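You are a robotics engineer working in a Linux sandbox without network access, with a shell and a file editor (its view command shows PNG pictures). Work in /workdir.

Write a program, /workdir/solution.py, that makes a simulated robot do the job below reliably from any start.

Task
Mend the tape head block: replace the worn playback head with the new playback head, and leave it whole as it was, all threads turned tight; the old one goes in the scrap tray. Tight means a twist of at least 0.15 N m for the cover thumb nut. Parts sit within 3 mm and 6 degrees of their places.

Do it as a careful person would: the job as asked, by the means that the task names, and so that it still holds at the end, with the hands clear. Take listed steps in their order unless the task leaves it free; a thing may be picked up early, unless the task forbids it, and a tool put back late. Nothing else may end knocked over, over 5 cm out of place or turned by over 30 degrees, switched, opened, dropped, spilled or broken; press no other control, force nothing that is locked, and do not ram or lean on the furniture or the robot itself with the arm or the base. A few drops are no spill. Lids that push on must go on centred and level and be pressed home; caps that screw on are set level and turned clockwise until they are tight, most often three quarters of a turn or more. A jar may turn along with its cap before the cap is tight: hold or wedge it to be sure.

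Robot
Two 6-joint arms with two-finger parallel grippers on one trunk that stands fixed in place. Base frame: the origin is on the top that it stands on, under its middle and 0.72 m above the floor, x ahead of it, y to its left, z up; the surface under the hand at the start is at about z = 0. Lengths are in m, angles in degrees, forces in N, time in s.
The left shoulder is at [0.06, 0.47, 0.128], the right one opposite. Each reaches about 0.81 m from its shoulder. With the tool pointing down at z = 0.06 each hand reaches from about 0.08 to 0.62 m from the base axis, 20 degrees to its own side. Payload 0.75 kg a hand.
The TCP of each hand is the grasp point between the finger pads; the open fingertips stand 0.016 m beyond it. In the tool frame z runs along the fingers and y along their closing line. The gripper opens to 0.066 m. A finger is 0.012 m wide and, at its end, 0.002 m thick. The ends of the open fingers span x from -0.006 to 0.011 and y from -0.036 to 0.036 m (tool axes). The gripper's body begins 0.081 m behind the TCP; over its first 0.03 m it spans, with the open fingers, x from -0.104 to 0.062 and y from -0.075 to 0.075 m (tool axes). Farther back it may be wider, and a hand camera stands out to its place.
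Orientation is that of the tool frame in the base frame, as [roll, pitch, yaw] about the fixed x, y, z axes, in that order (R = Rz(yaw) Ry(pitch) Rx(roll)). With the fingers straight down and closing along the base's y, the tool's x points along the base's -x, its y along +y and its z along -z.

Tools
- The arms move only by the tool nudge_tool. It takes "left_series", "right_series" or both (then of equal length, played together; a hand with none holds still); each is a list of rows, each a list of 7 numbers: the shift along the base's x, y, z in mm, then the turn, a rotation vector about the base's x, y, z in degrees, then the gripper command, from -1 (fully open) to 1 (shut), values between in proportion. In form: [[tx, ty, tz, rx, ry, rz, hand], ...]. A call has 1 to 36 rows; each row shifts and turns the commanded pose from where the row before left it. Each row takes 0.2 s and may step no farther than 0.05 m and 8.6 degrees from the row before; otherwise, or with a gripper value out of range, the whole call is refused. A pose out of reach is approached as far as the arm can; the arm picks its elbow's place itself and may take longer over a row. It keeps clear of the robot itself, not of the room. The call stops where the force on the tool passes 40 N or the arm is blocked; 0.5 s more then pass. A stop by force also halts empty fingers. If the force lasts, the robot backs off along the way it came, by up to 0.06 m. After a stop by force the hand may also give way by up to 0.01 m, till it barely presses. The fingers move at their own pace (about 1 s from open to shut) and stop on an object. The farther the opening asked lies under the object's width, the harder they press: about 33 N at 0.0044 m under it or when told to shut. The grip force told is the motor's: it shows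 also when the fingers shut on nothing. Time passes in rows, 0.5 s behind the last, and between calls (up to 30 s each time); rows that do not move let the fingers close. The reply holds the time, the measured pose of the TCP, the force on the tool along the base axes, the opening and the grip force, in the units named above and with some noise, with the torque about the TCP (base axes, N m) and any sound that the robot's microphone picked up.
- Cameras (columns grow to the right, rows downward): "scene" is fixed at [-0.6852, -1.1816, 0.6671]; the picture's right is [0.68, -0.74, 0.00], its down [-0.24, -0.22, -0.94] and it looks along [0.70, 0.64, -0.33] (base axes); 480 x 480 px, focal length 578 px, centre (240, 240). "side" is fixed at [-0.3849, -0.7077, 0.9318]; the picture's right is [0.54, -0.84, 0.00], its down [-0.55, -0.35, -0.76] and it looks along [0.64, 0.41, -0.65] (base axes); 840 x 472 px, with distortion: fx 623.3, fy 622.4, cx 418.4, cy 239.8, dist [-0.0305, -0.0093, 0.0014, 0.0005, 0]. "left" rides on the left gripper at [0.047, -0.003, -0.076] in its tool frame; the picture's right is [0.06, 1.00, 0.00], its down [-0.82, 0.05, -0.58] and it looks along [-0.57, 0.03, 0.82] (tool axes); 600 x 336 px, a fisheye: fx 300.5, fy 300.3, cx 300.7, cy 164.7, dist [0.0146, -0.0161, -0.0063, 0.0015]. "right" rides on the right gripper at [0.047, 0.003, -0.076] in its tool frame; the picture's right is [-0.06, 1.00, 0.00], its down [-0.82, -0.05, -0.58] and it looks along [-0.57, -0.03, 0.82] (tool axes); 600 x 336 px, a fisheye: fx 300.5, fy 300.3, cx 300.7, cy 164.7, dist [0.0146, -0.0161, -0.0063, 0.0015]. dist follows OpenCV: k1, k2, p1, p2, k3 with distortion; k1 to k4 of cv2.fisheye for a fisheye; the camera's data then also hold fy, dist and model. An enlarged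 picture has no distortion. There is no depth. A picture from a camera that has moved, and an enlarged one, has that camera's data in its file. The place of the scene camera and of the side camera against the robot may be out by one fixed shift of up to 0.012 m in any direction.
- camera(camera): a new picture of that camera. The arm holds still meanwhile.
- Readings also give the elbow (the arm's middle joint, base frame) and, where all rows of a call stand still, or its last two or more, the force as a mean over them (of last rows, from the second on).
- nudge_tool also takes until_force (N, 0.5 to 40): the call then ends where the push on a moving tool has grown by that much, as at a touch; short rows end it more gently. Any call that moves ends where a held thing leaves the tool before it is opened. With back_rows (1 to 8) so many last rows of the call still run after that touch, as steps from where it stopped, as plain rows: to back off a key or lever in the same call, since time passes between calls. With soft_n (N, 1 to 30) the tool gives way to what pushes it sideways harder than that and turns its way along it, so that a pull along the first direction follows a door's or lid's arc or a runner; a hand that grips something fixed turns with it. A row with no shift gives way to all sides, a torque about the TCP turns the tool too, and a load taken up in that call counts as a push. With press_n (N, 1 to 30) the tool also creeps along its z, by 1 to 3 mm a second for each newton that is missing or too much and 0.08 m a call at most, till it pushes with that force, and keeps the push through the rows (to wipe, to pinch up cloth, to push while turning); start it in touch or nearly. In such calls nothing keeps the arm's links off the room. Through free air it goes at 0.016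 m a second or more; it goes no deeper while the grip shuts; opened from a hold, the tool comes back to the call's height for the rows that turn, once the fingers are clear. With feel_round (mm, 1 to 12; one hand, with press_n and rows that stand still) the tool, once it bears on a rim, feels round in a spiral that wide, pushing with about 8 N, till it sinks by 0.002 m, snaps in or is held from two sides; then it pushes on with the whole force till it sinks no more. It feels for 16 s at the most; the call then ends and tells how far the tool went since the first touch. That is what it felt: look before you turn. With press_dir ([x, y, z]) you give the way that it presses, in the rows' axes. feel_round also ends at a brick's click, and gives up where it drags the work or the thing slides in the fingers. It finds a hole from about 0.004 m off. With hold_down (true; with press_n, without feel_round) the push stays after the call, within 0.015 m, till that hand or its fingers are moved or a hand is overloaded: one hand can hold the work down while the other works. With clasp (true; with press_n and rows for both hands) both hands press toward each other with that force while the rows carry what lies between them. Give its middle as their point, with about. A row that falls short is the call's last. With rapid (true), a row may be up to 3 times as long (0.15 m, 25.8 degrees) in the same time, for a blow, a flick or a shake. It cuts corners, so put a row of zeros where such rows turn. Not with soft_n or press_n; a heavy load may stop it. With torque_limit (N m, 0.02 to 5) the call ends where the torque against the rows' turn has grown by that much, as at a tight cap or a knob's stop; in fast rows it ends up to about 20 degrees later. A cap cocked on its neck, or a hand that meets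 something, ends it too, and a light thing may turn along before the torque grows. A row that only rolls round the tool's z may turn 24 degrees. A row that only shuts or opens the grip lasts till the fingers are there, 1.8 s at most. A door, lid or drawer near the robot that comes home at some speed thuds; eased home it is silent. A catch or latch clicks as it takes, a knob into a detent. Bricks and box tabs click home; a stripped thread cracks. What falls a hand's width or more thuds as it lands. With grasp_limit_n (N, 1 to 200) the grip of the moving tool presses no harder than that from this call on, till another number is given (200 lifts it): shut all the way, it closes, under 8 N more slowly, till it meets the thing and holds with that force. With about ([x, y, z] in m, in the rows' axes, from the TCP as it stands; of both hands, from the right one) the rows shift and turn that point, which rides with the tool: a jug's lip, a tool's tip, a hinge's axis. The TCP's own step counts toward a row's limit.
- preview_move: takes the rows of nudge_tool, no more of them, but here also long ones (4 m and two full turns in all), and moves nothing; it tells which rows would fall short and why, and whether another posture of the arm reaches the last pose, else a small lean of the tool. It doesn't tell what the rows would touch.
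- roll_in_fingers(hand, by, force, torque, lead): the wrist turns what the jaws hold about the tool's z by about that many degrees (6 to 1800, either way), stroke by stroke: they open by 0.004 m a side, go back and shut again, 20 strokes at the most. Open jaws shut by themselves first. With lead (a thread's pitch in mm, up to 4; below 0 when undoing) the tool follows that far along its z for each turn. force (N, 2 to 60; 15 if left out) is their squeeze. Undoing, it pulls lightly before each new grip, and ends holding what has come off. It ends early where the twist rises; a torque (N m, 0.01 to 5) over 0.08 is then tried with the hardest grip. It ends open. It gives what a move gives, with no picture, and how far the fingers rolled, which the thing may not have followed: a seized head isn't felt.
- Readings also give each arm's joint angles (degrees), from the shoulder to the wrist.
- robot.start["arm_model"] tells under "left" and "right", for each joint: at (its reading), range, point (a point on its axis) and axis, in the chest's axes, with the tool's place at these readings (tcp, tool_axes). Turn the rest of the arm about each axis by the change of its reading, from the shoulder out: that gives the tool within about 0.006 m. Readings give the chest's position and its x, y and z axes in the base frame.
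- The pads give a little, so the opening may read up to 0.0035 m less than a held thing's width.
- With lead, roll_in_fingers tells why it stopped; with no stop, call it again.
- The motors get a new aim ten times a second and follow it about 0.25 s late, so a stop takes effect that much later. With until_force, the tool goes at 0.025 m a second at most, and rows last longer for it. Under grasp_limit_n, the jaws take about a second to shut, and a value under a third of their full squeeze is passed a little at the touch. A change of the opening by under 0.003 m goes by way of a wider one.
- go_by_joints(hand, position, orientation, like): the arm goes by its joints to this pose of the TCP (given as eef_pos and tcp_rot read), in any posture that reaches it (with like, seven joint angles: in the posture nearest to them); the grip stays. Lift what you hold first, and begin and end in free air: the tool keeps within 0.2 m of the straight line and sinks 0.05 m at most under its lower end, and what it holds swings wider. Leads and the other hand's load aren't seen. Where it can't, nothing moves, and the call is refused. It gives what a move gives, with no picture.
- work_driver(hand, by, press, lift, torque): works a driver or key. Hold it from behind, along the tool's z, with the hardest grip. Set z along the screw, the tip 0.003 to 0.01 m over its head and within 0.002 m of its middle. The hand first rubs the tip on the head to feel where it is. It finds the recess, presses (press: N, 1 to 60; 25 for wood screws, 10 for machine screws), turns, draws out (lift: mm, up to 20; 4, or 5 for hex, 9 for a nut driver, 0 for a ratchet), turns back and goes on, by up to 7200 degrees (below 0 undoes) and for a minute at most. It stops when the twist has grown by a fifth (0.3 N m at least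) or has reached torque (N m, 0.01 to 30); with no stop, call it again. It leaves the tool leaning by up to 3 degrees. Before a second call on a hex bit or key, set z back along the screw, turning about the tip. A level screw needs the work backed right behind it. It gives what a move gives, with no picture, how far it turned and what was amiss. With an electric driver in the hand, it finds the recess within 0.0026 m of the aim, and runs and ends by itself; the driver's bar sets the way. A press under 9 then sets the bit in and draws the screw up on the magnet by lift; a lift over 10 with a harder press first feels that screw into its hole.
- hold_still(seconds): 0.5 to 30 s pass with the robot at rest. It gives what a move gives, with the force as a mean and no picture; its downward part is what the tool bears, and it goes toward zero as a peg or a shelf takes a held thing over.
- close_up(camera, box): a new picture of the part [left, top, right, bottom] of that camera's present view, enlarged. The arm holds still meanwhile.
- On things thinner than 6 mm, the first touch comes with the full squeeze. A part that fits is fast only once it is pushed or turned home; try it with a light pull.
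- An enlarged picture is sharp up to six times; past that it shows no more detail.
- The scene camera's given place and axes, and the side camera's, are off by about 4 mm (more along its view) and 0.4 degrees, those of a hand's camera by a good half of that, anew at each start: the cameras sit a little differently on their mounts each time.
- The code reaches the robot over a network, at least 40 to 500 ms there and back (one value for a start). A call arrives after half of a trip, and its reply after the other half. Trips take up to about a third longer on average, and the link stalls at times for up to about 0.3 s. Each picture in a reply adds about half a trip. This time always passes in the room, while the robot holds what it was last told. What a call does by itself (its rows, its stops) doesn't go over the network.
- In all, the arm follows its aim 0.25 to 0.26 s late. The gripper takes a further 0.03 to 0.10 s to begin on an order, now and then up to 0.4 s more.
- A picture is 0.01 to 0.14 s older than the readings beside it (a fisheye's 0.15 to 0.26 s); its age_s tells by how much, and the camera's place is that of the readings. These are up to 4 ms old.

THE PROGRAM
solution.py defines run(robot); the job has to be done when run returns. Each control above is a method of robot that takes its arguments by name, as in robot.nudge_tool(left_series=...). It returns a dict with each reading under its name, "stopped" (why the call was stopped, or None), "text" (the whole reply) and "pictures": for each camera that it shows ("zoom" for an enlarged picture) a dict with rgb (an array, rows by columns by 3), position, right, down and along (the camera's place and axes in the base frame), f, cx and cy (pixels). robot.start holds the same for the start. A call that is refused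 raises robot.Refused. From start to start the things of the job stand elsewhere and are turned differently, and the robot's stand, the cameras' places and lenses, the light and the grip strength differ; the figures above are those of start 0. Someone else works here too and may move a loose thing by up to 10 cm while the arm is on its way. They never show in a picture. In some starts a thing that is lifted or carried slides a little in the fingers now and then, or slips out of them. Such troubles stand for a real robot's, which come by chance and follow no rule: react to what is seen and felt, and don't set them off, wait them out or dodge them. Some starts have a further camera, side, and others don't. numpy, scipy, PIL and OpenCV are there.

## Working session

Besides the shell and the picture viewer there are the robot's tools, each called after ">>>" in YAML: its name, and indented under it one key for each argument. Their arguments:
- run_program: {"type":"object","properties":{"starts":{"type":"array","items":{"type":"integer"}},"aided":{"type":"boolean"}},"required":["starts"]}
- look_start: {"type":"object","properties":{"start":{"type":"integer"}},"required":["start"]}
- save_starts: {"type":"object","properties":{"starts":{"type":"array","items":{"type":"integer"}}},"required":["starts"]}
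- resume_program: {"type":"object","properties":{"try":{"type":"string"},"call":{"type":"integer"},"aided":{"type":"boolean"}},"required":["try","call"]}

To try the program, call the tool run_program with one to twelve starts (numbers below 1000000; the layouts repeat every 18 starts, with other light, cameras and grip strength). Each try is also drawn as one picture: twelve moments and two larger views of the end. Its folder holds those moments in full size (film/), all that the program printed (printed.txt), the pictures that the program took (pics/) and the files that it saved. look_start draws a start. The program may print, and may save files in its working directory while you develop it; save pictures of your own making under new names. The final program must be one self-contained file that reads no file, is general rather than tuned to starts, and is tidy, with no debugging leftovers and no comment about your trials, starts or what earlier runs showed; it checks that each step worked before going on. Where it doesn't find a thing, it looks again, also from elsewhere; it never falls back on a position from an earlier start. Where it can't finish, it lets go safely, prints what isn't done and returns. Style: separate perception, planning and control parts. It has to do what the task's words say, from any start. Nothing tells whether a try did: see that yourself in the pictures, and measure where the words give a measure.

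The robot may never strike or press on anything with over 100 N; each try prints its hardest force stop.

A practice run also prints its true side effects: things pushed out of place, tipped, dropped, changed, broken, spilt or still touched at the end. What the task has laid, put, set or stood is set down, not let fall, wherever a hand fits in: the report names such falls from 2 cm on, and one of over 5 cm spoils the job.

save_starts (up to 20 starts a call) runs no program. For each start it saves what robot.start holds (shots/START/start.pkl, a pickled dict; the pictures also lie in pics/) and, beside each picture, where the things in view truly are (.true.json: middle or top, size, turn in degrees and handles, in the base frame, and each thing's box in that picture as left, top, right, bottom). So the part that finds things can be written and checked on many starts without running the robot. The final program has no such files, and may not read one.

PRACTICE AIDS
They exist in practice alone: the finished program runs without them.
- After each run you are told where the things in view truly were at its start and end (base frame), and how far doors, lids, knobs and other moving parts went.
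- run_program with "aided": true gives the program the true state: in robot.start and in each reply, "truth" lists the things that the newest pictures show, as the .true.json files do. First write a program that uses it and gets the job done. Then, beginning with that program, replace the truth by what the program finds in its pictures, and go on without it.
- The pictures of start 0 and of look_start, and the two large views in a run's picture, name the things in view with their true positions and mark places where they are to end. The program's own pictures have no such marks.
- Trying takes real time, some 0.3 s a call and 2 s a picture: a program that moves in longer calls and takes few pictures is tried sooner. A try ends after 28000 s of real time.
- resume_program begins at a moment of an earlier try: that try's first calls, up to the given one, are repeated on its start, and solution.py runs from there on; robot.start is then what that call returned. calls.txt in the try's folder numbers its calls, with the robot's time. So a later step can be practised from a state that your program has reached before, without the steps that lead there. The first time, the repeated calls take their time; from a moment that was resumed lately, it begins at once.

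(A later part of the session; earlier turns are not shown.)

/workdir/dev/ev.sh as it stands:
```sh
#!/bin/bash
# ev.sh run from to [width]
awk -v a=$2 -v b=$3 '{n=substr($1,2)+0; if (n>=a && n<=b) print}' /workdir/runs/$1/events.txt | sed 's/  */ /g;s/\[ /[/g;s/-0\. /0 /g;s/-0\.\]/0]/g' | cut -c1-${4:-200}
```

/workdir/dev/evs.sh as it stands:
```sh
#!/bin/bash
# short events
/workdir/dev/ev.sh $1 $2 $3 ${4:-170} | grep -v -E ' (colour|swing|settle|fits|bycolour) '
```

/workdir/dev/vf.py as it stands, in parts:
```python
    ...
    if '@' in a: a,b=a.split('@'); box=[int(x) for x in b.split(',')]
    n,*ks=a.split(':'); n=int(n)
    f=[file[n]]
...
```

>>> run_program:
  starts: [288,289,290,291,292,293,294,295,296,297,298,299]
  aided: true

```text
start 288: the program ran to its end; ended at 1116 s after 478 calls; force stops 0; side effects: none; picture: runs/042_start288/film.png
truly, at the start (base frame, m): head block plate middle [0.138, -0.105, 0.037], turned -97.0 degrees; tape guide middle [0.107, -0.021, 0.032], turned -97.0 degrees; tape guide middle [0.088, -0.18, 0.032], turned -97.0 degrees; hum shield middle [0.133, -0.153, 0.037], turned -97.0 degrees; head cover middle [0.138, -0.105, 0.067], turned -97.0 degrees; erase head middle [0.144, -0.057, 0.035], turned -97.0 degrees; record head middle [0.138, -0.105, 0.035], turned -97.0 degrees; playback head middle [0.318, -0.068, 0.016], turned 35.0 degrees; cover thumb nut middle [0.149, -0.018, 0.069], turned -97.0 degrees; cover thumb nut middle [0.128, -0.192, 0.069], turned -97.0 degrees; scrap top [0.287, 0.104, 0.004], turned -101.0 degrees; spare head board middle [0.243, -0.31, 0.009], turned -89.0 degrees; head block leaflet middle [0.62, -0.521, 0.133], turned -89.0 degrees; tall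 diffuser block middle [0.416, 0.536, -0.123], turned -86.0 degrees; short diffuser block middle [0.34, 0.536, -0.148], turned -92.0 degrees; first block board middle [0.34, 0.46, -0.18], turned -90.0 degrees
truly, at the end (base frame, m): head block plate middle [0.138, -0.105, 0.037], turned -97.0 degrees; tape guide middle [0.107, -0.021, 0.032], turned -97.0 degrees; tape guide middle [0.088, -0.18, 0.032], turned -97.0 degrees; hum shield middle [0.133, -0.152, 0.037], turned -97.0 degrees; head cover middle [0.139, -0.104, 0.067], turned -97.0 degrees; erase head middle [0.144, -0.057, 0.035], turned -97.0 degrees; record head middle [0.138, -0.105, 0.035], turned -97.0 degrees; playback head middle [0.133, -0.153, 0.035], turned -97.0 degrees; cover thumb nut middle [0.149, -0.018, 0.069], turned 1.0 degrees; cover thumb nut middle [0.128, -0.192, 0.069], turned -70.0 degrees; worn playback head middle [0.289, 0.106, 0.02], turned -11.0 degrees; scrap top [0.287, 0.104, 0.004], turned -101.0 degrees; spare head board middle [0.243, -0.31, 0.009], turned -89.0 degrees; head block leaflet middle [0.62, -0.521, 0.133], turned -89.0 degrees
truly, parts that move: brown carton left bottom flap turns from 90 (shut) to 0 (open) degrees: 0 at the start, 0 to 0 on the way, 0 at the end; brown carton front bottom flap turns from 90 (shut) to 0 (open) degrees: 0 at the start, 0 to 0 on the way, 0 at the end; brown carton back bottom flap turns from 90 (shut) to 0 (open) degrees: 0 at the start, 0 to 0 on the way, 0 at the end
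#405 The first nut is tight: 0.37 N m.
#477 The second nut is tight: 0.33 N m.
#477 The head block is mended.

start 289: the program ran to its end; ended at 1177 s after 515 calls; force stops 0; side effects: none; picture: runs/042_start289/film.png
truly, at the start (base frame, m): head block plate middle [0.346, 0.04, 0.037], turned 72.0 degrees; tape guide middle [0.36, -0.049, 0.032], turned 72.0 degrees; tape guide middle [0.41, 0.103, 0.032], turned 72.0 degrees; hum shield middle [0.361, 0.085, 0.037], turned 72.0 degrees; head cover middle [0.346, 0.04, 0.067], turned 72.0 degrees; erase head middle [0.331, -0.006, 0.035], turned 72.0 degrees; record head middle [0.346, 0.04, 0.035], turned 72.0 degrees; playback head middle [0.455, 0.161, 0.016], turned 143.0 degrees; cover thumb nut middle [0.318, -0.044, 0.069], turned 72.0 degrees; cover thumb nut middle [0.374, 0.123, 0.069], turned 72.0 degrees; scrap top [0.128, 0.177, 0.004], turned 31.0 degrees; spare head board middle [0.396, 0.325, 0.009], turned 36.0 degrees; scrap tray middle [0.128, 0.177, 0.011], turned 31.0 degrees
truly, at the end (base frame, m): head block plate middle [0.346, 0.04, 0.037], turned 72.0 degrees; tape guide middle [0.36, -0.049, 0.032], turned 72.0 degrees; tape guide middle [0.41, 0.103, 0.032], turned 72.0 degrees; hum shield middle [0.361, 0.085, 0.037], turned 72.0 degrees; head cover middle [0.347, 0.04, 0.067], turned 72.0 degrees; erase head middle [0.331, -0.006, 0.035], turned 72.0 degrees; record head middle [0.346, 0.04, 0.035], turned 72.0 degrees; playback head middle [0.361, 0.085, 0.035], turned 72.0 degrees; cover thumb nut middle [0.318, -0.044, 0.069], turned 138.0 degrees; cover thumb nut middle [0.374, 0.123, 0.069], turned 142.0 degrees; worn playback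 head middle [0.127, 0.177, 0.02], turned 1.0 degrees; scrap top [0.128, 0.177, 0.004], turned 31.0 degrees; spare head board middle [0.396, 0.325, 0.009], turned 36.0 degrees; scrap tray middle [0.128, 0.177, 0.011], turned 31.0 degrees
#333 Could not fit the cover yet: the cover sticks 0.009 m above its seat.
#434 The first nut is tight: 0.29 N m.
#514 The second nut is tight: 0.29 N m.
#514 The head block is mended.

start 290: the program ran to its end; ended at 1104 s after 494 calls; force stops 0; side effects: none; picture: runs/042_start290/film.png
truly, at the start (base frame, m): head block plate middle [0.186, -0.109, 0.037], turned -74.0 degrees; tape guide middle [0.124, -0.044, 0.032], turned -74.0 degrees; tape guide middle [0.169, -0.198, 0.032], turned -74.0 degrees; hum shield middle [0.199, -0.156, 0.037], turned -74.0 degrees; head cover middle [0.186, -0.109, 0.067], turned -74.0 degrees; erase head middle [0.172, -0.063, 0.035], turned -74.0 degrees; record head middle [0.186, -0.109, 0.035], turned -74.0 degrees; playback head middle [0.099, -0.257, 0.016], turned -84.0 degrees; cover thumb nut middle [0.161, -0.025, 0.069], turned -74.0 degrees; cover thumb nut middle [0.21, -0.194, 0.069], turned -74.0 degrees; worn playback head middle [0.199, -0.156, 0.035], turned -74.0 degrees; scrap top [0.204, 0.129, 0.004], turned -76.0 degrees; head block leaflet middle [0.455, -0.522, 0.133], turned -110.0 degrees; scrap tray middle [0.204, 0.129, 0.011], turned -76.0 degrees; spare head board middle [0.197, -0.322, 0.009], turned -83.0 degrees
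truly, at the end (base frame, m): head block plate middle [0.185, -0.109, 0.037], turned -74.0 degrees; tape guide middle [0.124, -0.044, 0.032], turned -74.0 degrees; tape guide middle [0.168, -0.198, 0.032], turned -74.0 degrees; hum shield middle [0.199, -0.155, 0.037], turned -74.0 degrees; head cover middle [0.185, -0.109, 0.067], turned -74.0 degrees; erase head middle [0.172, -0.063, 0.035], turned -74.0 degrees; record head middle [0.185, -0.109, 0.035], turned -74.0 degrees; playback head middle [0.199, -0.156, 0.035], turned -74.0 degrees; cover thumb nut middle [0.161, -0.025, 0.069], turned -157.0 degrees; cover thumb nut middle [0.21, -0.194, 0.069], turned -31.0 degrees; worn playback head middle [0.203, 0.131, 0.02], turned -16.0 degrees; scrap top [0.204, 0.129, 0.004], turned -76.0 degrees; head block leaflet middle [0.455, -0.522, 0.133], turned -110.0 degrees; spare head board middle [0.197, -0.322, 0.009], turned -83.0 degrees
#418 The first nut is tight: 0.27 N m.
#493 The second nut is tight: 0.29 N m.
#493 The head block is mended.

start 291: the program ran to its end; ended at 1394 s after 582 calls; force stops 0; side effects: none; picture: runs/042_start291/film.png
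truly, at the start (base frame, m): head block plate middle [0.281, -0.115, 0.037], turned -98.0 degrees; tape guide middle [0.252, -0.03, 0.032], turned -98.0 degrees; tape guide middle [0.229, -0.189, 0.032], turned -98.0 degrees; hum shield middle [0.274, -0.163, 0.037], turned -98.0 degrees; head cover middle [0.281, -0.115, 0.067], turned -98.0 degrees; erase head middle [0.288, -0.068, 0.035], turned -98.0 degrees; record head middle [0.281, -0.115, 0.035], turned -98.0 degrees; playback head middle [0.318, -0.365, 0.011], turned 42.0 degrees; cover thumb nut middle [0.294, -0.028, 0.069], turned -98.0 degrees; cover thumb nut middle [0.268, -0.203, 0.069], turned -98.0 degrees; scrap top [0.256, 0.117, 0.004], turned -80.0 degrees; spare head board middle [0.328, -0.297, 0.009], turned -99.0 degrees; head block leaflet middle [0.562, -0.413, 0.133], turned -93.0 degrees; tall diffuser block middle [0.416, 0.536, -0.123], turned -86.0 degrees
truly, at the end (base frame, m): head block plate middle [0.281, -0.116, 0.037], turned -98.0 degrees; tape guide middle [0.252, -0.031, 0.032], turned -98.0 degrees; tape guide middle [0.229, -0.19, 0.032], turned -98.0 degrees; hum shield middle [0.274, -0.164, 0.037], turned -98.0 degrees; head cover middle [0.281, -0.116, 0.067], turned -98.0 degrees; erase head middle [0.288, -0.069, 0.035], turned -98.0 degrees; record head middle [0.281, -0.116, 0.035], turned -98.0 degrees; playback head middle [0.274, -0.164, 0.035], turned -98.0 degrees; cover thumb nut middle [0.293, -0.029, 0.069], turned 6.0 degrees; cover thumb nut middle [0.268, -0.204, 0.069], turned -70.0 degrees; worn playback head middle [0.257, 0.117, 0.02], turned 40.0 degrees; scrap top [0.256, 0.117, 0.004], turned -80.0 degrees; spare head board middle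 [0.328, -0.297, 0.009], turned -99.0 degrees; head block leaflet middle [0.562, -0.413, 0.133], turned -93.0 degrees
#341 Could not fit the cover yet: the cover is not where it was.
#488 The first nut is tight: 0.28 N m.
#581 The second nut is tight: 0.29 N m.
#581 The head block is mended.

start 292: the program ran to its end; ended at 1287 s after 534 calls; force stops 0; side effects: none; picture: runs/042_start292/film.png
truly, at the start (base frame, m): head block plate middle [0.248, -0.1, 0.037], turned -102.0 degrees; tape guide middle [0.224, -0.013, 0.032], turned -102.0 degrees; tape guide middle [0.191, -0.17, 0.032], turned -102.0 degrees; hum shield middle [0.238, -0.147, 0.037], turned -102.0 degrees; head cover middle [0.248, -0.1, 0.067], turned -102.0 degrees; erase head middle [0.258, -0.053, 0.035], turned -102.0 degrees; record head middle [0.248, -0.1, 0.035], turned -102.0 degrees; playback head middle [0.371, -0.088, 0.016], turned 86.0 degrees; cover thumb nut middle [0.266, -0.013, 0.069], turned -102.0 degrees; cover thumb nut middle [0.23, -0.186, 0.069], turned -102.0 degrees; worn playback head middle [0.238, -0.147, 0.035], turned -102.0 degrees; scrap top [0.266, 0.114, 0.004], turned -85.0 degrees; scrap tray middle [0.266, 0.114, 0.011], turned -85.0 degrees; spare head board middle [0.344, -0.298, 0.009], turned -85.0 degrees; head block leaflet middle [0.559, -0.466, 0.133], turned -104.0 degrees
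truly, at the end (base frame, m): head block plate middle [0.247, -0.1, 0.037], turned -101.0 degrees; tape guide middle [0.223, -0.013, 0.032], turned -101.0 degrees; tape guide middle [0.191, -0.17, 0.032], turned -101.0 degrees; hum shield middle [0.238, -0.146, 0.037], turned -101.0 degrees; head cover middle [0.248, -0.099, 0.067], turned 78.0 degrees; record head middle [0.247, -0.1, 0.035], turned -101.0 degrees; playback head middle [0.238, -0.147, 0.035], turned -102.0 degrees; cover thumb nut middle [0.265, -0.013, 0.069], turned -43.0 degrees; cover thumb nut middle [0.23, -0.186, 0.069], turned 105.0 degrees; worn playback head middle [0.266, 0.113, 0.02], turned -145.0 degrees; scrap top [0.266, 0.114, 0.004], turned -85.0 degrees; spare head board middle [0.344, -0.298, 0.009], turned -85.0 degrees; head block leaflet middle [0.559, -0.466, 0.133], turned -104.0 degrees
#174 Could not take off the cover yet: stopped in row 10 (right hand): the held thing left the tool; the commanded pose is now the measured one.
#449 The first nut is tight: 0.32 N m.
#451 Could not tighten the second nut yet: the second nut is not where it was.
#533 The second nut is tight: 0.28 N m.
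#533 The head block is mended.

start 293: the program ran to its end; ended at 1096 s after 471 calls; force stops 0; side effects: none; picture: runs/042_start293/film.png
truly, at the start (base frame, m): head block plate middle [0.202, -0.034, 0.037], turned -46.0 degrees; tape guide middle [0.117, -0.005, 0.032], turned -46.0 degrees; tape guide middle [0.228, -0.12, 0.032], turned -46.0 degrees; hum shield middle [0.235, -0.068, 0.037], turned -46.0 degrees; head cover middle [0.202, -0.034, 0.067], turned -46.0 degrees; playback head middle [0.38, -0.121, 0.016], turned -77.0 degrees; cover thumb nut middle [0.141, 0.03, 0.069], turned -46.0 degrees; cover thumb nut middle [0.263, -0.097, 0.069], turned -46.0 degrees; scrap top [0.256, 0.179, 0.004], turned -105.0 degrees; spare head board middle [0.343, -0.279, 0.009], turned -64.0 degrees; scrap tray middle [0.256, 0.179, 0.011], turned -105.0 degrees; head block leaflet middle [0.541, -0.497, 0.133], turned -91.0 degrees
truly, at the end (base frame, m): head block plate middle [0.202, -0.034, 0.037], turned -46.0 degrees; tape guide middle [0.117, -0.004, 0.032], turned -46.0 degrees; tape guide middle [0.227, -0.12, 0.032], turned -46.0 degrees; hum shield middle [0.235, -0.068, 0.037], turned -46.0 degrees; head cover middle [0.202, -0.035, 0.067], turned -46.0 degrees; erase head middle [0.168, 0.001, 0.035], turned -46.0 degrees; record head middle [0.202, -0.034, 0.035], turned -46.0 degrees; playback head middle [0.235, -0.068, 0.035], turned -47.0 degrees; cover thumb nut middle [0.141, 0.03, 0.069], turned 39.0 degrees; cover thumb nut middle [0.262, -0.097, 0.069], turned 28.0 degrees; worn playback head middle [0.256, 0.18, 0.02], turned -135.0 degrees; scrap top [0.256, 0.179, 0.004], turned -105.0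 degrees; head block leaflet middle [0.541, -0.497, 0.133], turned -91.0 degrees; spare head board middle [0.343, -0.279, 0.009], turned -64.0 degrees; scrap tray middle [0.256, 0.179, 0.011], turned -105.0 degrees
#396 The first nut is tight: 0.28 N m.
#470 The second nut is tight: 0.28 N m.
#470 The head block is mended.

start 294: the program ran to its end; ended at 1894 s after 735 calls; force stops 0; side effects: none; picture: runs/042_start294/film.png
truly, at the start (base frame, m): head block plate middle [0.169, -0.035, 0.037], turned -123.0 degrees; tape guide middle [0.178, 0.055, 0.032], turned -123.0 degrees; tape guide middle [0.091, -0.08, 0.032], turned -123.0 degrees; hum shield middle [0.143, -0.075, 0.037], turned -123.0 degrees; head cover middle [0.169, -0.035, 0.067], turned -123.0 degrees; erase head middle [0.195, 0.005, 0.035], turned -123.0 degrees; record head middle [0.169, -0.035, 0.035], turned -123.0 degrees; playback head middle [0.306, -0.018, 0.016], turned -18.0 degrees; cover thumb nut middle [0.217, 0.039, 0.069], turned -123.0 degrees; cover thumb nut middle [0.121, -0.109, 0.069], turned -123.0 degrees; worn playback head middle [0.143, -0.075, 0.035], turned -123.0 degrees; scrap top [0.215, 0.17, 0.004], turned -94.0 degrees; scrap tray middle [0.215, 0.17, 0.011], turned -94.0 degrees; spare head board middle [0.275, -0.266, 0.009], turned -84.0 degrees; head block leaflet middle [0.512, -0.402, 0.133], turned -105.0 degrees
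truly, at the end (base frame, m): head block plate middle [0.169, -0.035, 0.037], turned -123.0 degrees; tape guide middle [0.178, 0.055, 0.032], turned -123.0 degrees; tape guide middle [0.091, -0.08, 0.032], turned -123.0 degrees; hum shield middle [0.143, -0.075, 0.037], turned -123.0 degrees; head cover middle [0.514, 0.141, 0.009], turned 91.0 degrees; erase head middle [0.195, 0.005, 0.035], turned -123.0 degrees; record head middle [0.169, -0.035, 0.035], turned -123.0 degrees; playback head middle [0.312, -0.043, 0.011], turned -51.0 degrees; cover thumb nut middle [0.368, 0.139, 0.008], turned -16.0 degrees; cover thumb nut middle [0.119, -0.222, 0.008], turned 0.0 degrees; scrap top [0.215, 0.17, 0.004], turned -94.0 degrees; head block leaflet middle [0.512, -0.402, 0.133], turned -105.0 degrees; spare head board middle [0.275, -0.266, 0.009], turned -84.0 degrees; scrap tray middle [0.215, 0.17, 0.011], turned -94.0 degrees
#158 Could not take off the cover yet: stopped in row 8 (left hand): the held thing left the tool; the commanded pose is now the measured one.
#214 Could not take off the cover yet: no arm can take the cover to its place.
#334 Could not take off the cover yet: no arm can take the cover to its place.
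#460 Could not take off the cover yet: no arm can take the cover to its place.
#572 Could not take off the cover yet: stopped in row 10 (left hand): the held thing left the tool; the commanded pose is now the measured one.
#693 Could not take off the cover yet: something lies where the cover was to go.
#696 Could not take off the cover yet: something lies where the cover was to go.
#699 Could not take off the cover yet: something lies where the cover was to go.
#699 Not done: take off the cover; take off the hum shield; put the worn head in the scrap tray; fit the new head; fit the hum shield; fit the cover; tighten the first nut; tighten the second nut.

start 295: the program ran to its end; ended at 1406 s after 525 calls; force stops 0; side effects: none; picture: runs/042_start295/film.png
truly, at the start (base frame, m): head block plate middle [0.353, -0.142, 0.037], turned -42.0 degrees; tape guide middle [0.266, -0.119, 0.032], turned -42.0 degrees; tape guide middle [0.384, -0.226, 0.032], turned -42.0 degrees; hum shield middle [0.388, -0.174, 0.037], turned -42.0 degrees; head cover middle [0.353, -0.142, 0.067], turned -42.0 degrees; erase head middle [0.317, -0.11, 0.035], turned -42.0 degrees; record head middle [0.353, -0.142, 0.035], turned -42.0 degrees; playback head middle [0.347, -0.313, 0.025], turned 35.0 degrees; cover thumb nut middle [0.287, -0.083, 0.069], turned -42.0 degrees; cover thumb nut middle [0.418, -0.201, 0.069], turned -42.0 degrees; worn playback head middle [0.388, -0.174, 0.035], turned -42.0 degrees; scrap top [0.269, 0.081, 0.004], turned -98.0 degrees; spare head board middle [0.311, -0.335, 0.009], turned -106.0 degrees; head block leaflet middle [0.549, -0.517, 0.133], turned -90.0 degrees
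truly, at the end (base frame, m): head block plate middle [0.352, -0.143, 0.037], turned -43.0 degrees; tape guide middle [0.266, -0.119, 0.032], turned -43.0 degrees; tape guide middle [0.383, -0.227, 0.032], turned -43.0 degrees; hum shield middle [0.387, -0.175, 0.037], turned -43.0 degrees; head cover middle [0.352, -0.143, 0.067], turned -43.0 degrees; erase head middle [0.317, -0.111, 0.035], turned -43.0 degrees; record head middle [0.352, -0.143, 0.035], turned -43.0 degrees; playback head middle [0.387, -0.176, 0.035], turned -43.0 degrees; cover thumb nut middle [0.287, -0.084, 0.069], turned -64.0 degrees; cover thumb nut middle [0.417, -0.203, 0.069], turned 84.0 degrees; worn playback head middle [0.253, 0.065, 0.02], turned -128.0 degrees; scrap top [0.269, 0.081, 0.004], turned -98.0 degrees; spare head board middle [0.311, -0.335, 0.009], turned -106.0 degrees; head block leaflet middle [0.549, -0.517, 0.133], turned -90.0 degrees
#337 Could not tighten the first nut yet: the first nut is not where it was.
#450 The first nut is tight: 0.27 N m.
#524 The second nut is tight: 0.30 N m.
#524 The head block is mended.

start 296: the program ran to its end; ended at 1114 s after 470 calls; force stops 0; side effects: none; picture: runs/042_start296/film.png
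truly, at the start (base frame, m): head block plate middle [0.152, -0.078, 0.037], turned -89.0 degrees; tape guide middle [0.11, 0.001, 0.032], turned -89.0 degrees; tape guide middle [0.113, -0.159, 0.032], turned -89.0 degrees; hum shield middle [0.153, -0.126, 0.037], turned -89.0 degrees; head cover middle [0.152, -0.078, 0.067], turned -89.0 degrees; erase head middle [0.151, -0.03, 0.035], turned -89.0 degrees; record head middle [0.152, -0.078, 0.035], turned -89.0 degrees; playback head middle [0.277, -0.108, 0.016], turned -128.0 degrees; cover thumb nut middle [0.151, 0.01, 0.069], turned -89.0 degrees; cover thumb nut middle [0.154, -0.166, 0.069], turned -89.0 degrees; worn playback head middle [0.153, -0.126, 0.035], turned -89.0 degrees; scrap top [0.207, 0.132, 0.004], turned -104.0 degrees; scrap tray middle [0.207, 0.132, 0.011], turned -104.0 degrees; head block leaflet middle [0.485, -0.406, 0.133], turned -104.0 degrees; spare head board middle [0.169, -0.298, 0.009], turned -118.0 degrees
truly, at the end (base frame, m): head block plate middle [0.152, -0.078, 0.037], turned -89.0 degrees; tape guide middle [0.11, 0.001, 0.032], turned -89.0 degrees; tape guide middle [0.113, -0.159, 0.032], turned -89.0 degrees; hum shield middle [0.153, -0.126, 0.037], turned -89.0 degrees; head cover middle [0.152, -0.078, 0.067], turned -89.0 degrees; erase head middle [0.151, -0.03, 0.035], turned -89.0 degrees; record head middle [0.152, -0.078, 0.035], turned -89.0 degrees; playback head middle [0.153, -0.126, 0.035], turned -89.0 degrees; cover thumb nut middle [0.151, 0.01, 0.069], turned 46.0 degrees; cover thumb nut middle [0.154, -0.166, 0.069], turned -51.0 degrees; worn playback head middle [0.208, 0.132, 0.02], turned 16.0 degrees; scrap top [0.207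, 0.132, 0.004], turned -104.0 degrees; head block leaflet middle [0.485, -0.406, 0.133], turned -104.0 degrees; spare head board middle [0.169, -0.298, 0.009], turned -118.0 degrees
#399 The first nut is tight: 0.30 N m.
#469 The second nut is tight: 0.38 N m.
#469 The head block is mended.

start 297: the program ran to its end; ended at 1203 s after 492 calls; force stops 0; side effects: none; picture: runs/042_start297/film.png
truly, at the start (base frame, m): head block plate middle [0.32, -0.02, 0.037], turned 32.0 degrees; tape guide middle [0.274, -0.097, 0.032], turned 32.0 degrees; tape guide middle [0.41, -0.013, 0.032], turned 32.0 degrees; hum shield middle [0.361, 0.005, 0.037], turned 32.0 degrees; head cover middle [0.32, -0.02, 0.067], turned 32.0 degrees; erase head middle [0.279, -0.045, 0.035], turned 32.0 degrees; record head middle [0.32, -0.02, 0.035], turned 32.0 degrees; playback head middle [0.388, 0.182, 0.011], turned 163.0 degrees; cover thumb nut middle [0.245, -0.066, 0.069], turned 32.0 degrees; cover thumb nut middle [0.395, 0.026, 0.069], turned 32.0 degrees; worn playback head middle [0.361, 0.005, 0.035], turned 32.0 degrees; scrap top [0.172, 0.137, 0.004], turned 96.0 degrees; spare head board middle [0.431, 0.256, 0.009], turned 50.0 degrees; scrap tray middle [0.172, 0.137, 0.011], turned 96.0 degrees
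truly, at the end (base frame, m): head block plate middle [0.32, -0.019, 0.037], turned 32.0 degrees; tape guide middle [0.274, -0.096, 0.032], turned 32.0 degrees; tape guide middle [0.41, -0.012, 0.032], turned 32.0 degrees; hum shield middle [0.361, 0.006, 0.037], turned 32.0 degrees; head cover middle [0.321, -0.019, 0.067], turned 32.0 degrees; erase head middle [0.279, -0.045, 0.035], turned 32.0 degrees; record head middle [0.32, -0.019, 0.035], turned 32.0 degrees; playback head middle [0.361, 0.006, 0.035], turned 32.0 degrees; cover thumb nut middle [0.245, -0.066, 0.069], turned 13.0 degrees; cover thumb nut middle [0.395, 0.027, 0.069], turned -103.0 degrees; worn playback head middle [0.175, 0.136, 0.02], turned 6.0 degrees; scrap top [0.172, 0.137, 0.004], turned 96.0 degrees; head block leaflet middle [0.43, 0.62, 0.133], turned 35.0 degrees; spare head board middle [0.431, 0.256, 0.009], turned 50.0 degrees
#420 The first nut is tight: 0.33 N m.
#491 The second nut is tight: 0.26 N m.
#491 The head block is mended.

start 298: the program ran to its end; ended at 1319 s after 512 calls; force stops 0; side effects: none; picture: runs/042_start298/film.png
truly, at the start (base frame, m): head block plate middle [0.132, 0.027, 0.037], turned -95.0 degrees; tape guide middle [0.098, 0.11, 0.032], turned -95.0 degrees; tape guide middle [0.085, -0.05, 0.032], turned -95.0 degrees; hum shield middle [0.128, -0.021, 0.037], turned -95.0 degrees; head cover middle [0.132, 0.027, 0.067], turned -95.0 degrees; erase head middle [0.136, 0.074, 0.035], turned -95.0 degrees; record head middle [0.132, 0.027, 0.035], turned -95.0 degrees; playback head middle [0.349, 0.122, 0.016], turned -166.0 degrees; cover thumb nut middle [0.14, 0.114, 0.069], turned -95.0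 degrees; cover thumb nut middle [0.125, -0.061, 0.069], turned -95.0 degrees; worn playback head middle [0.128, -0.021, 0.035], turned -95.0 degrees; scrap top [0.275, 0.22, 0.004], turned -90.0 degrees; scrap tray middle [0.275, 0.22, 0.011], turned -90.0 degrees; spare head board middle [0.315, -0.202, 0.009], turned -71.0 degrees
truly, at the end (base frame, m): head block plate middle [0.132, 0.027, 0.037], turned -95.0 degrees; tape guide middle [0.098, 0.11, 0.032], turned -95.0 degrees; tape guide middle [0.085, -0.05, 0.032], turned -95.0 degrees; hum shield middle [0.128, -0.021, 0.037], turned -95.0 degrees; head cover middle [0.133, 0.026, 0.067], turned -95.0 degrees; erase head middle [0.136, 0.074, 0.035], turned -95.0 degrees; record head middle [0.132, 0.027, 0.035], turned -95.0 degrees; playback head middle [0.128, -0.021, 0.035], turned -95.0 degrees; cover thumb nut middle [0.14, 0.114, 0.069], turned 61.0 degrees; cover thumb nut middle [0.125, -0.061, 0.069], turned -51.0 degrees; worn playback head middle [0.277, 0.22, 0.02], turned -150.0 degrees; scrap top [0.275, 0.22, 0.004], turned -90.0 degrees; head block leaflet middle [0.548, -0.417, 0.133], turned -78.0 degrees; scrap tray middle [0.275, 0.22, 0.011], turned -90.0 degrees; spare head board middle [0.315, -0.202, 0.009], turned -71.0 degrees
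truly, parts that move: brown carton back bottom flap turns from 90 (shut) to 0 (open) degrees: 0 at the start, 0 to 0 on the way, 0 at the end; brown carton right bottom flap turns from 90 (shut) to 0 (open) degrees: -0 at the start, -0 to -0 on the way, -0 at the end; brown carton left bottom flap turns from 90 (shut) to 0 (open) degrees: 0 at the start, 0 to 0 on the way, 0 at the end; brown carton front bottom flap turns from 90 (shut) to 0 (open) degrees: 0 at the start, 0 to 0 on the way, 0 at the end
#345 Could not tighten the first nut yet: the first nut is not where it was.
#433 The first nut is tight: 0.28 N m.
#511 The second nut is tight: 0.30 N m.
#511 The head block is mended.

start 299: the program ran to its end; ended at 1300 s after 528 calls; force stops 0; side effects: none; picture: runs/042_start299/film.png
truly, at the start (base frame, m): head block plate middle [0.197, -0.034, 0.037], turned -99.0 degrees; tape guide middle [0.168, 0.051, 0.032], turned -99.0 degrees; tape guide middle [0.144, -0.107, 0.032], turned -99.0 degrees; hum shield middle [0.19, -0.082, 0.037], turned -99.0 degrees; head cover middle [0.197, -0.034, 0.067], turned -99.0 degrees; erase head middle [0.204, 0.013, 0.035], turned -99.0 degrees; record head middle [0.197, -0.034, 0.035], turned -99.0 degrees; playback head middle [0.09, -0.249, 0.011], turned -4.0 degrees; cover thumb nut middle [0.21, 0.053, 0.069], turned -99.0 degrees; cover thumb nut middle [0.184, -0.121, 0.069], turned -99.0 degrees; worn playback head middle [0.19, -0.082, 0.035], turned -99.0 degrees; scrap top [0.13, 0.179, 0.004], turned -73.0 degrees; head block leaflet middle [0.431, -0.36, 0.133], turned -85.0 degrees; spare head board middle [0.164, -0.234, 0.009], turned -60.0 degrees; scrap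 tray middle [0.13, 0.179, 0.011], turned -73.0 degrees
truly, at the end (base frame, m): head block plate middle [0.197, -0.034, 0.037], turned -99.0 degrees; tape guide middle [0.168, 0.051, 0.032], turned -99.0 degrees; tape guide middle [0.145, -0.107, 0.032], turned -99.0 degrees; hum shield middle [0.19, -0.081, 0.037], turned -99.0 degrees; head cover middle [0.197, -0.035, 0.067], turned -98.0 degrees; erase head middle [0.204, 0.014, 0.035], turned -99.0 degrees; record head middle [0.197, -0.034, 0.035], turned -99.0 degrees; playback head middle [0.19, -0.081, 0.035], turned -99.0 degrees; cover thumb nut middle [0.21, 0.053, 0.069], turned -46.0 degrees; cover thumb nut middle [0.184, -0.121, 0.069], turned -107.0 degrees; worn playback head middle [0.132, 0.177, 0.02], turned 17.0 degrees; scrap top [0.131, 0.179, 0.004], turned -73.0 degrees; head block leaflet middle [0.431, -0.36, 0.133], turned -85.0 degrees; spare head board middle [0.164, -0.234, 0.009], turned -60.0 degrees; scrap tray middle [0.131, 0.179, 0.011], turned -73.0 degrees
#455 The first nut is tight: 0.28 N m.
#527 The second nut is tight: 0.30 N m.
#527 The head block is mended.
```

```bash
cd /workdir; dev/evs.sh 042_start294 140 700 190 | grep -v 'see ' | head -100
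```

```text
#143 t464 descend 0.0 -0.0,-0.0,8.9 0.4,-0.0,6.4 1.1,0.9,3.2 -0.0,0.4,1.0 -0.5,0.4,0.7 F [0, -2, -2, 6, 5]
#145 t467 STEP take off the cover cpu56
#145 t467 plan cover left final [444. 208. 0.] yaw-30 up1.00 grip z [0. 0. -1.] q [-34. 30. 87. 0. 63. -4.] cpu1.5
#154 t490 closed cover 0.0153 33.6
#156 t492 plan cover left final [444. 208. 0.] yaw-30 up1.00 grip z [0 0 -1.] q [-34. 30. 87. 0 63. -4.] cpu1.3
#157 t492 ! [] stopped in row 8 (left hand): the held thing left the tool; the commanded pose is now the measured one
#158 t498 ** Could not take off the cover yet: stopped in row 8 (left hand): the held thing left the tool; the commanded pose is now the measured one.
#167 t521 aslant cover [297.9 28.1 0. ] True [264.2 -52. 18.9] yaw62 up-0.76 [-139.3 -0.2 62.1] cpu6
#169 t527 review new head lost
#171 t530 review first nut loose
#186 t558 descend 0 0.0,9.8,11.4 1.4,6.2,5.9 0.5,1.6,1.4 -1.5,1.7,1.0 -1.7,1.7,1.0 F [-2, -1, 5, 4, 2]
#193 t578 aslant cover [259.2 -49.9 0. ] True [254.4 -44.4 19. ] yaw-118 up-0.99 [172.6 0.7 -118.4] cpu6
#207 t609 descend 0 -0.1,1.9,14.9 -0.6,1.4,10.5 0.6,1.4,4.2 -1.1,-1.3,2.3 -1.5,-0.9,2.1 -1.8,-0.9,1.8 F [-1, -1, 0, 1, 0, 0]
#214 t630 aslant cover [253.2 -43.8 0. ] True [257.6 -46.2 18.3] yaw59 up-0.80 [-143.2 0. 59.5] cpu10
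#214 t630 pushing cover None cpu2
#214 t630 ** Could not take off the cover yet: no arm can take the cover to its place.
#228 t667 descend 0 0.0,9.0,12.0 0.9,5.8,7.6 -0.1,2.6,3.6 -1.2,2.5,3.7 -1.3,2.5,3.7 F [-2, 1, 6, 6, 4]
#235 t688 aslant cover [253.3 -44. 0. ] True [251.5 -42.6 19.1] yaw56 up-0.98 [-169.6 0.1 56.2] cpu10
#247 t716 descend 0 0.1,2.8,14.7 0.4,1.8,10.7 1.3,1.3,5.5 -1.2,0.1,4.7 -1.8,-0.1,4.3 F [-1, -2, 2, 3, 4]
#254 t732 aslant cover [249.8 -41.6 0. ] True [256.9 -46.2 18.5] yaw56 up-0.79 [-142.5 0. 56.1] cpu7
#254 t732 pushing cover ('left', array([-35. , -60.6, 0. ])) cpu2
#264 t766 review head block loose
#271 t785 aslant cover [221.8 -95.2 0. ] True [225.6 -104.4 18.6] yaw62 up-0.76 [-139.4 0.1 61.6] cpu6
#287 t818 descend 0 0.1,9.8,11.4 0.8,5.9,6.9 1.2,1.3,2.4 -0.6,1.0,1.5 -0.6,1.0,1.5 F [-1, 0, 4, 6, 4]
#294 t839 aslant cover [220.4 -102.2 0. ] True [215.9 -98.5 19. ] yaw-120 up-0.99 [171.6 0.5 -120.1] cpu7
#307 t867 descend 0 -0.1,2.2,14.8 2.1,-0.6,9.0 -1.0,-1.6,3.9 -1.8,-2.6,3.1 -2.0,-2.6,2.9 F [0, 1, 4, 2, 1]
#314 t884 aslant cover [214.8 -97.8 0. ] True [223.1 -103.5 19.9] yaw-121 up-0.74 [137.8 -0.6 -120.9] cpu8
#314 t884 pushing cover ('right', array([30., 52., 0.])) cpu2
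#328 t920 review head block loose
#334 t936 aslant cover [242.6 -57. 0. ] True [254.5 -62.6 18.6] yaw49 up-0.79 [-142.1 0.1 48.9] cpu8
#334 t936 ** Could not take off the cover yet: no arm can take the cover to its place.
#349 t970 descend 0 0.1,9.2,11.9 2.7,5.0,5.8 0.7,1.6,2.0 0.4,1.5,1.8 -1.1,2.1,1.9 F [0, 1, 8, 7, 3]
#357 t994 aslant cover [250.4 -59.4 0. ] True [246.8 -53.3 19.1] yaw-129 up-0.99 [172.6 -0.8 -128.8] cpu7
#372 t1031 descend 0 0.2,1.9,14.9 2.5,0.7,8.5 0.8,0.6,4.0 -0.2,-0.1,2.8 -0.8,-0.7,2.4 F [1, -1, 5, 3, -1]
#380 t1055 aslant cover [246. -52.8 0. ] True [253.3 -57.5 19.2] yaw-125 up-0.77 [140.6 -0.6 -124.9] cpu6
#380 t1055 pushing cover ('left', array([-35. , -60.6, 0. ])) cpu2
#389 t1080 review head block loose
#396 t1101 aslant cover [217.9 -105.9 0. ] True [214.5 -111.1 18.7] yaw-124 up-0.99 [173.2 -0.4 -124.2] cpu7
#410 t1133 descend 0 0.1,1.8,14.9 2.0,1.0,10.8 0.4,1.1,6.3 1.7,0.1,3.5 0.1,-0.2,2.8 -1.3,-0.8,1.9 F [2, 0, -1, 2, 3, 1]
#418 t1156 aslant cover [213.3 -110.4 0. ] True [218.1 -112.2 18.3] yaw-125 up-0.80 [143.4 0 -124.8] cpu9
#433 t1192 descend 0 -0.1,8.8,12.1 1.9,5.8,5.7 0.8,3.1,3.4 0.2,3.0,3.3 -0.6,3.1,3.1 F [-2, 3, 9, 7, 5]
#440 t1209 aslant cover [213.7 -109.6 0. ] True [210.9 -105.5 19.1] yaw-124 up-0.98 [170. -0.2 -123.9] cpu7
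#440 t1209 pushing cover ('right', array([-49.5, -49.5, 0. ])) cpu2
#452 t1242 review head block loose
#458 t1261 aslant cover [167.2 -147. 0. ] True [178.4 -158.1 19.2] yaw-118 up-0.99 [171.2 0.6 -118.4] cpu5
#460 t1268 review second nut loose
#460 t1268 ** Could not take off the cover yet: no arm can take the cover to its place.
#477 t1302 descend 0 -0.1,2.3,14.8 -0.1,1.7,11.7 0.8,0.8,8.4 0.0,1.8,5.2 -0.8,-0.2,4.0 -1.4,-0.5,3.6 -1.3,-0.3,3.6 F [-1, -2, 0, 2, 2, 6, 5]
#484 t1322 aslant cover [177.1 -157. 0. ] True [182.3 -159.7 18.4] yaw58 up-0.80 [-143. 0.2 57.9] cpu6
#486 t1330 review second nut loose
#503 t1362 descend 0 0.0,9.0,12.0 1.8,7.5,8.5 -1.3,4.2,5.1 -0.1,2.1,2.5 -1.2,2.2,2.5 -1.3,2.1,2.4 F [-1, -1, 4, 6, 8, 4]
#510 t1380 aslant cover [177.7 -157. 0. ] True [177.5 -155.3 19.1] yaw57 up-0.98 [-169.9 0.2 56.9] cpu7
#512 t1386 review second nut lost
#512 t1386 plan cover right final [408. -80. 17.8] yaw60 up-1.00 grip z [0. 0. 1.] q [48. 36. 76. 0 68. -12.] cpu0.8
#521 t1404 closed cover 0.0476 32.8
#523 t1406 plan cover right final [408. -80. 17.8] yaw60 up-1.00 grip z [0 0. 1.] q [48. 36. 76. 0 68. -12.] cpu0.3
#529 t1417 descend 0.0 0.3,0.9,5.3 0.4,0.9,-0.1 -0.6,0.7,-0.0 F [2, 4, 6]
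#537 t1433 aslant cover [407.8 -79. 0. ] True [407.8 -79.2 17.8] yaw60 up-1.00 [179.9 -0.1 60. ] cpu6
#550 t1461 descend 0 -0.0,-0.1,15.0 0.8,-0.6,10.0 2.0,1.5,2.4 0.4,-1.4,-0.2 -1.0,-1.6,-0.7 F [4, -3, -1, 0, 3]
#557 t1476 aslant cover [407.7 -79.1 0. ] True [409.3 -80. 19.1] yaw59 up-0.79 [-142.1 0. 59.4] cpu6
#557 t1476 plan cover left halt [408.7 245.2 15. ] yaw150 up0.77 grip z [0. 1. 0] q [-10. 32. 97. -47. 79. 42.] cpu1.6
#568 t1507 closed cover 0.0034 33.3
#570 t1509 plan cover left halt [408.7 245.2 15. ] yaw150 up0.77 grip z [0. 1. 0.] q [-10. 32. 97. -47. 79. 42.] cpu1.9
#571 t1509 ! [] stopped in row 10 (left hand): the held thing left the tool; the commanded pose is now the measured one
#572 t1516 ** Could not take off the cover yet: stopped in row 10 (left hand): the held thing left the tool; the commanded pose is now the measured one.
#581 t1537 aslant cover [469. 122.8 0. ] True [428.3 40.5 18.6] yaw78 up-0.77 [140.7 0.3 77.6] cpu7
#583 t1545 review first nut loose
#594 t1573 descend 0 -0.0,9.5,11.6 0.8,2.6,5.6 0.2,1.4,1.3 -0.2,2.1,0.5 F [-2, 1, 4, 1]
#602 t1596 aslant cover [433.1 40.4 0. ] True [441.4 38.5 18. ] yaw-102 up-1.00 [-179.4 0.1 -102.3] cpu7
#604 t1603 review first nut loose
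#604 t1603 plan cover left final [444. 208. 17.8] yaw150 up-1.00 grip z [0. 0. 1.] q [-34. 30. 87. 0. 63. -4.] cpu0.8
#614 t1629 closed cover 0.0472 32.8
#616 t1631 plan cover left final [444. 208. 17.8] yaw150 up-1.00 grip z [0 0 1.] q [-34. 30. 88. 0 62. -4.] cpu0.9
#622 t1644 descend 0.0 1.4,0.3,5.7 1.6,0.0,1.3 -0.4,0.5,1.2 F [0, 5, 4]
#630 t1665 aslant cover [444.6 208.2 0. ] True [444. 207.2 17.9] yaw150 up-1.00 [179.6 0.3 150. ] cpu6
#632 t1671 review first nut loose
#632 t1671 plan cover left final [444. 208. 17.8] yaw150 up-1.00 grip z [0. 0. 1.] q [-34. 30. 87. 0. 63. -4.] cpu0.3
#640 t1686 closed cover 0.0473 32.8
#642 t1688 plan cover left final [444. 208. 17.8] yaw150 up-1.00 grip z [0 0. 1.] q [-34. 30. 88. 0. 62. -4.] cpu0.3
#648 t1698 descend 0.0 0.7,-0.1,6.5 0.9,1.4,0.7 0.1,1.3,0.8 F [3, 7, 7]
#656 t1718 aslant cover [444.6 209.1 0. ] True [444. 208.7 17.9] yaw150 up-1.00 [180. 0.2 150.2] cpu6
#658 t1724 review first nut loose
#671 t1748 descend 0 -0.0,-0.0,15.0 0.9,0.4,7.7 0.4,1.2,2.4 -1.0,3.0,0.8 -1.1,3.6,0.1 F [0, 0, 4, 4, 2]
#678 t1767 aslant cover [444.6 209.1 0. ] True [446.1 214.2 18.8] yaw-30 up-0.76 [139.4 -0.1 -29.6] cpu5
#680 t1773 review first nut loose
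#680 t1773 plan cover left halt [408.7 245.2 15. ] yaw-30 up0.77 grip z [0. -1. 0] q [-10. 32. 97. -47. 79. 42.] cpu1.7
#689 t1792 closed cover 0.0032 33.2
#691 t1794 plan cover left halt [408.7 245.2 15. ] yaw-30 up0.77 grip z [0 -1. 0] q [-10. 32. 96. -47. 79. 41.] cpu1.3
#693 t1802 not bare
#693 t1802 ** Could not take off the cover yet: something lies where the cover was to go.
#694 t1804 plan cover left halt [336. 389.4 15. ] yaw0 up0.77 grip z [0 -1. 0] q [18. 13. 132. -52. 67. 53.] cpu1.3
#696 t1808 not bare
#696 t1808 ** Could not take off the cover yet: something lies where the cover was to go.
#697 t1811 plan cover left halt [300.7 494.8 15. ] yaw-150 up0.77 grip z [0 -1. 0.] q [-21. 19. 121. 29. 83. 113.] cpu0.9
#699 t1817 not bare
#699 t1817 ** Could not take off the cover yet: something lies where the cover was to go.
#699 t1817 ** Not done: take off the cover; take off the hum shield; put the worn head in the scrap tray; fit the new head; fit the hum shield; fit the cover; tighten the first nut; tighten 
#699 t1817 STEP free the hands cpu286
#699 t1817 plan cover left halt [408.7 29.2 15. ] yaw-30 up0.77 grip z [0 -1. 0] q [-34. 47. 69. -54. 72. 18.] cpu1.1
```

View /workdir/runs/042_start294/film.png

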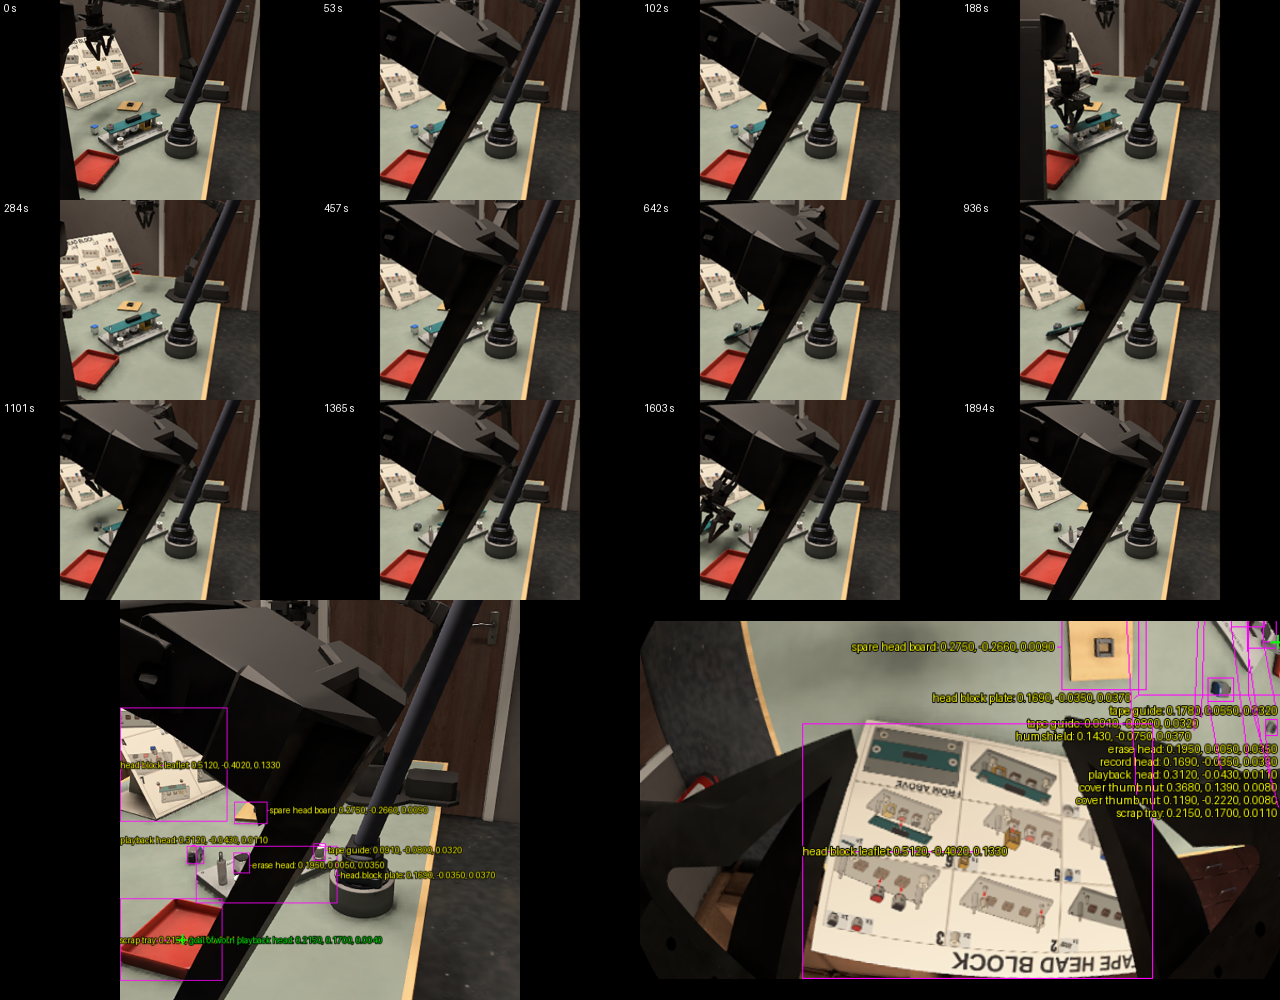

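```bash
cd /workdir; python3 dev/vf.py runs/042_start294 /tmp/a.png 0.66 165: 191: 212: 292: 691 693 696 699 | tail -4;  dev/ev.sh 042_start294 689 699 250 | grep see
```

```text
#691 t1794 see held l True 0.85/116[0. 0. -0.3][-0.1 0 0.4] [2.9 2.3 25.6] yaw-180 up-0.00
#693 t1802 see held l True 0.83/116[0 -0.3 -0.1][0. 0 0.1] [2.9 2.3 25.7] yaw-180 up-0.00
#696 t1808 see held l True 0.78/116[0 -0.3 -0.1][0. 0 0.1] [2.9 2.4 25.7] yaw-180 up0.00
#699 t1817 see held l True 0.71/116[0 0 0.1][0 -0.1 0.2] [2.9 2.3 25.7] yaw-180 up-0.00Traceback (most recent call last):
  File "/workdir/dev/vf.py", line 14, in <module>
    f=[file[n]]
       ~~~~^^^
KeyError: 165
```

View /tmp/a.png

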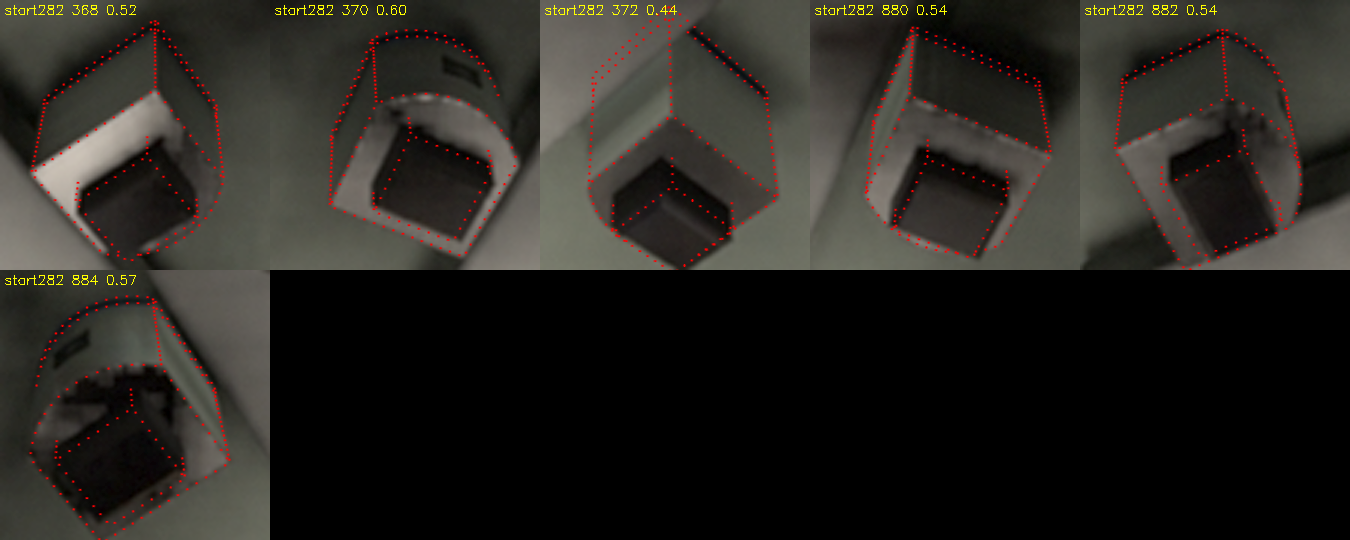

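```bash
cd /workdir; sed -i "s/n,\*ks=a.split(':'); n=int(n)/n,*ks=a.split(':'); n=min(file,key=lambda k:abs(k-int(n)))/" dev/vf.py; rm /tmp/a.png; python3 dev/vf.py runs/042_start294 /tmp/a.png 0.66 165: 191: 212: 292: 691 693 696 699 | tail -4
```

```text
691 [(0, 568, np.float64(0.85))]
693 [(0, 568, np.float64(0.83))]
696 [(0, 568, np.float64(0.78))]
699 [(0, 568, np.float64(0.71))]
```

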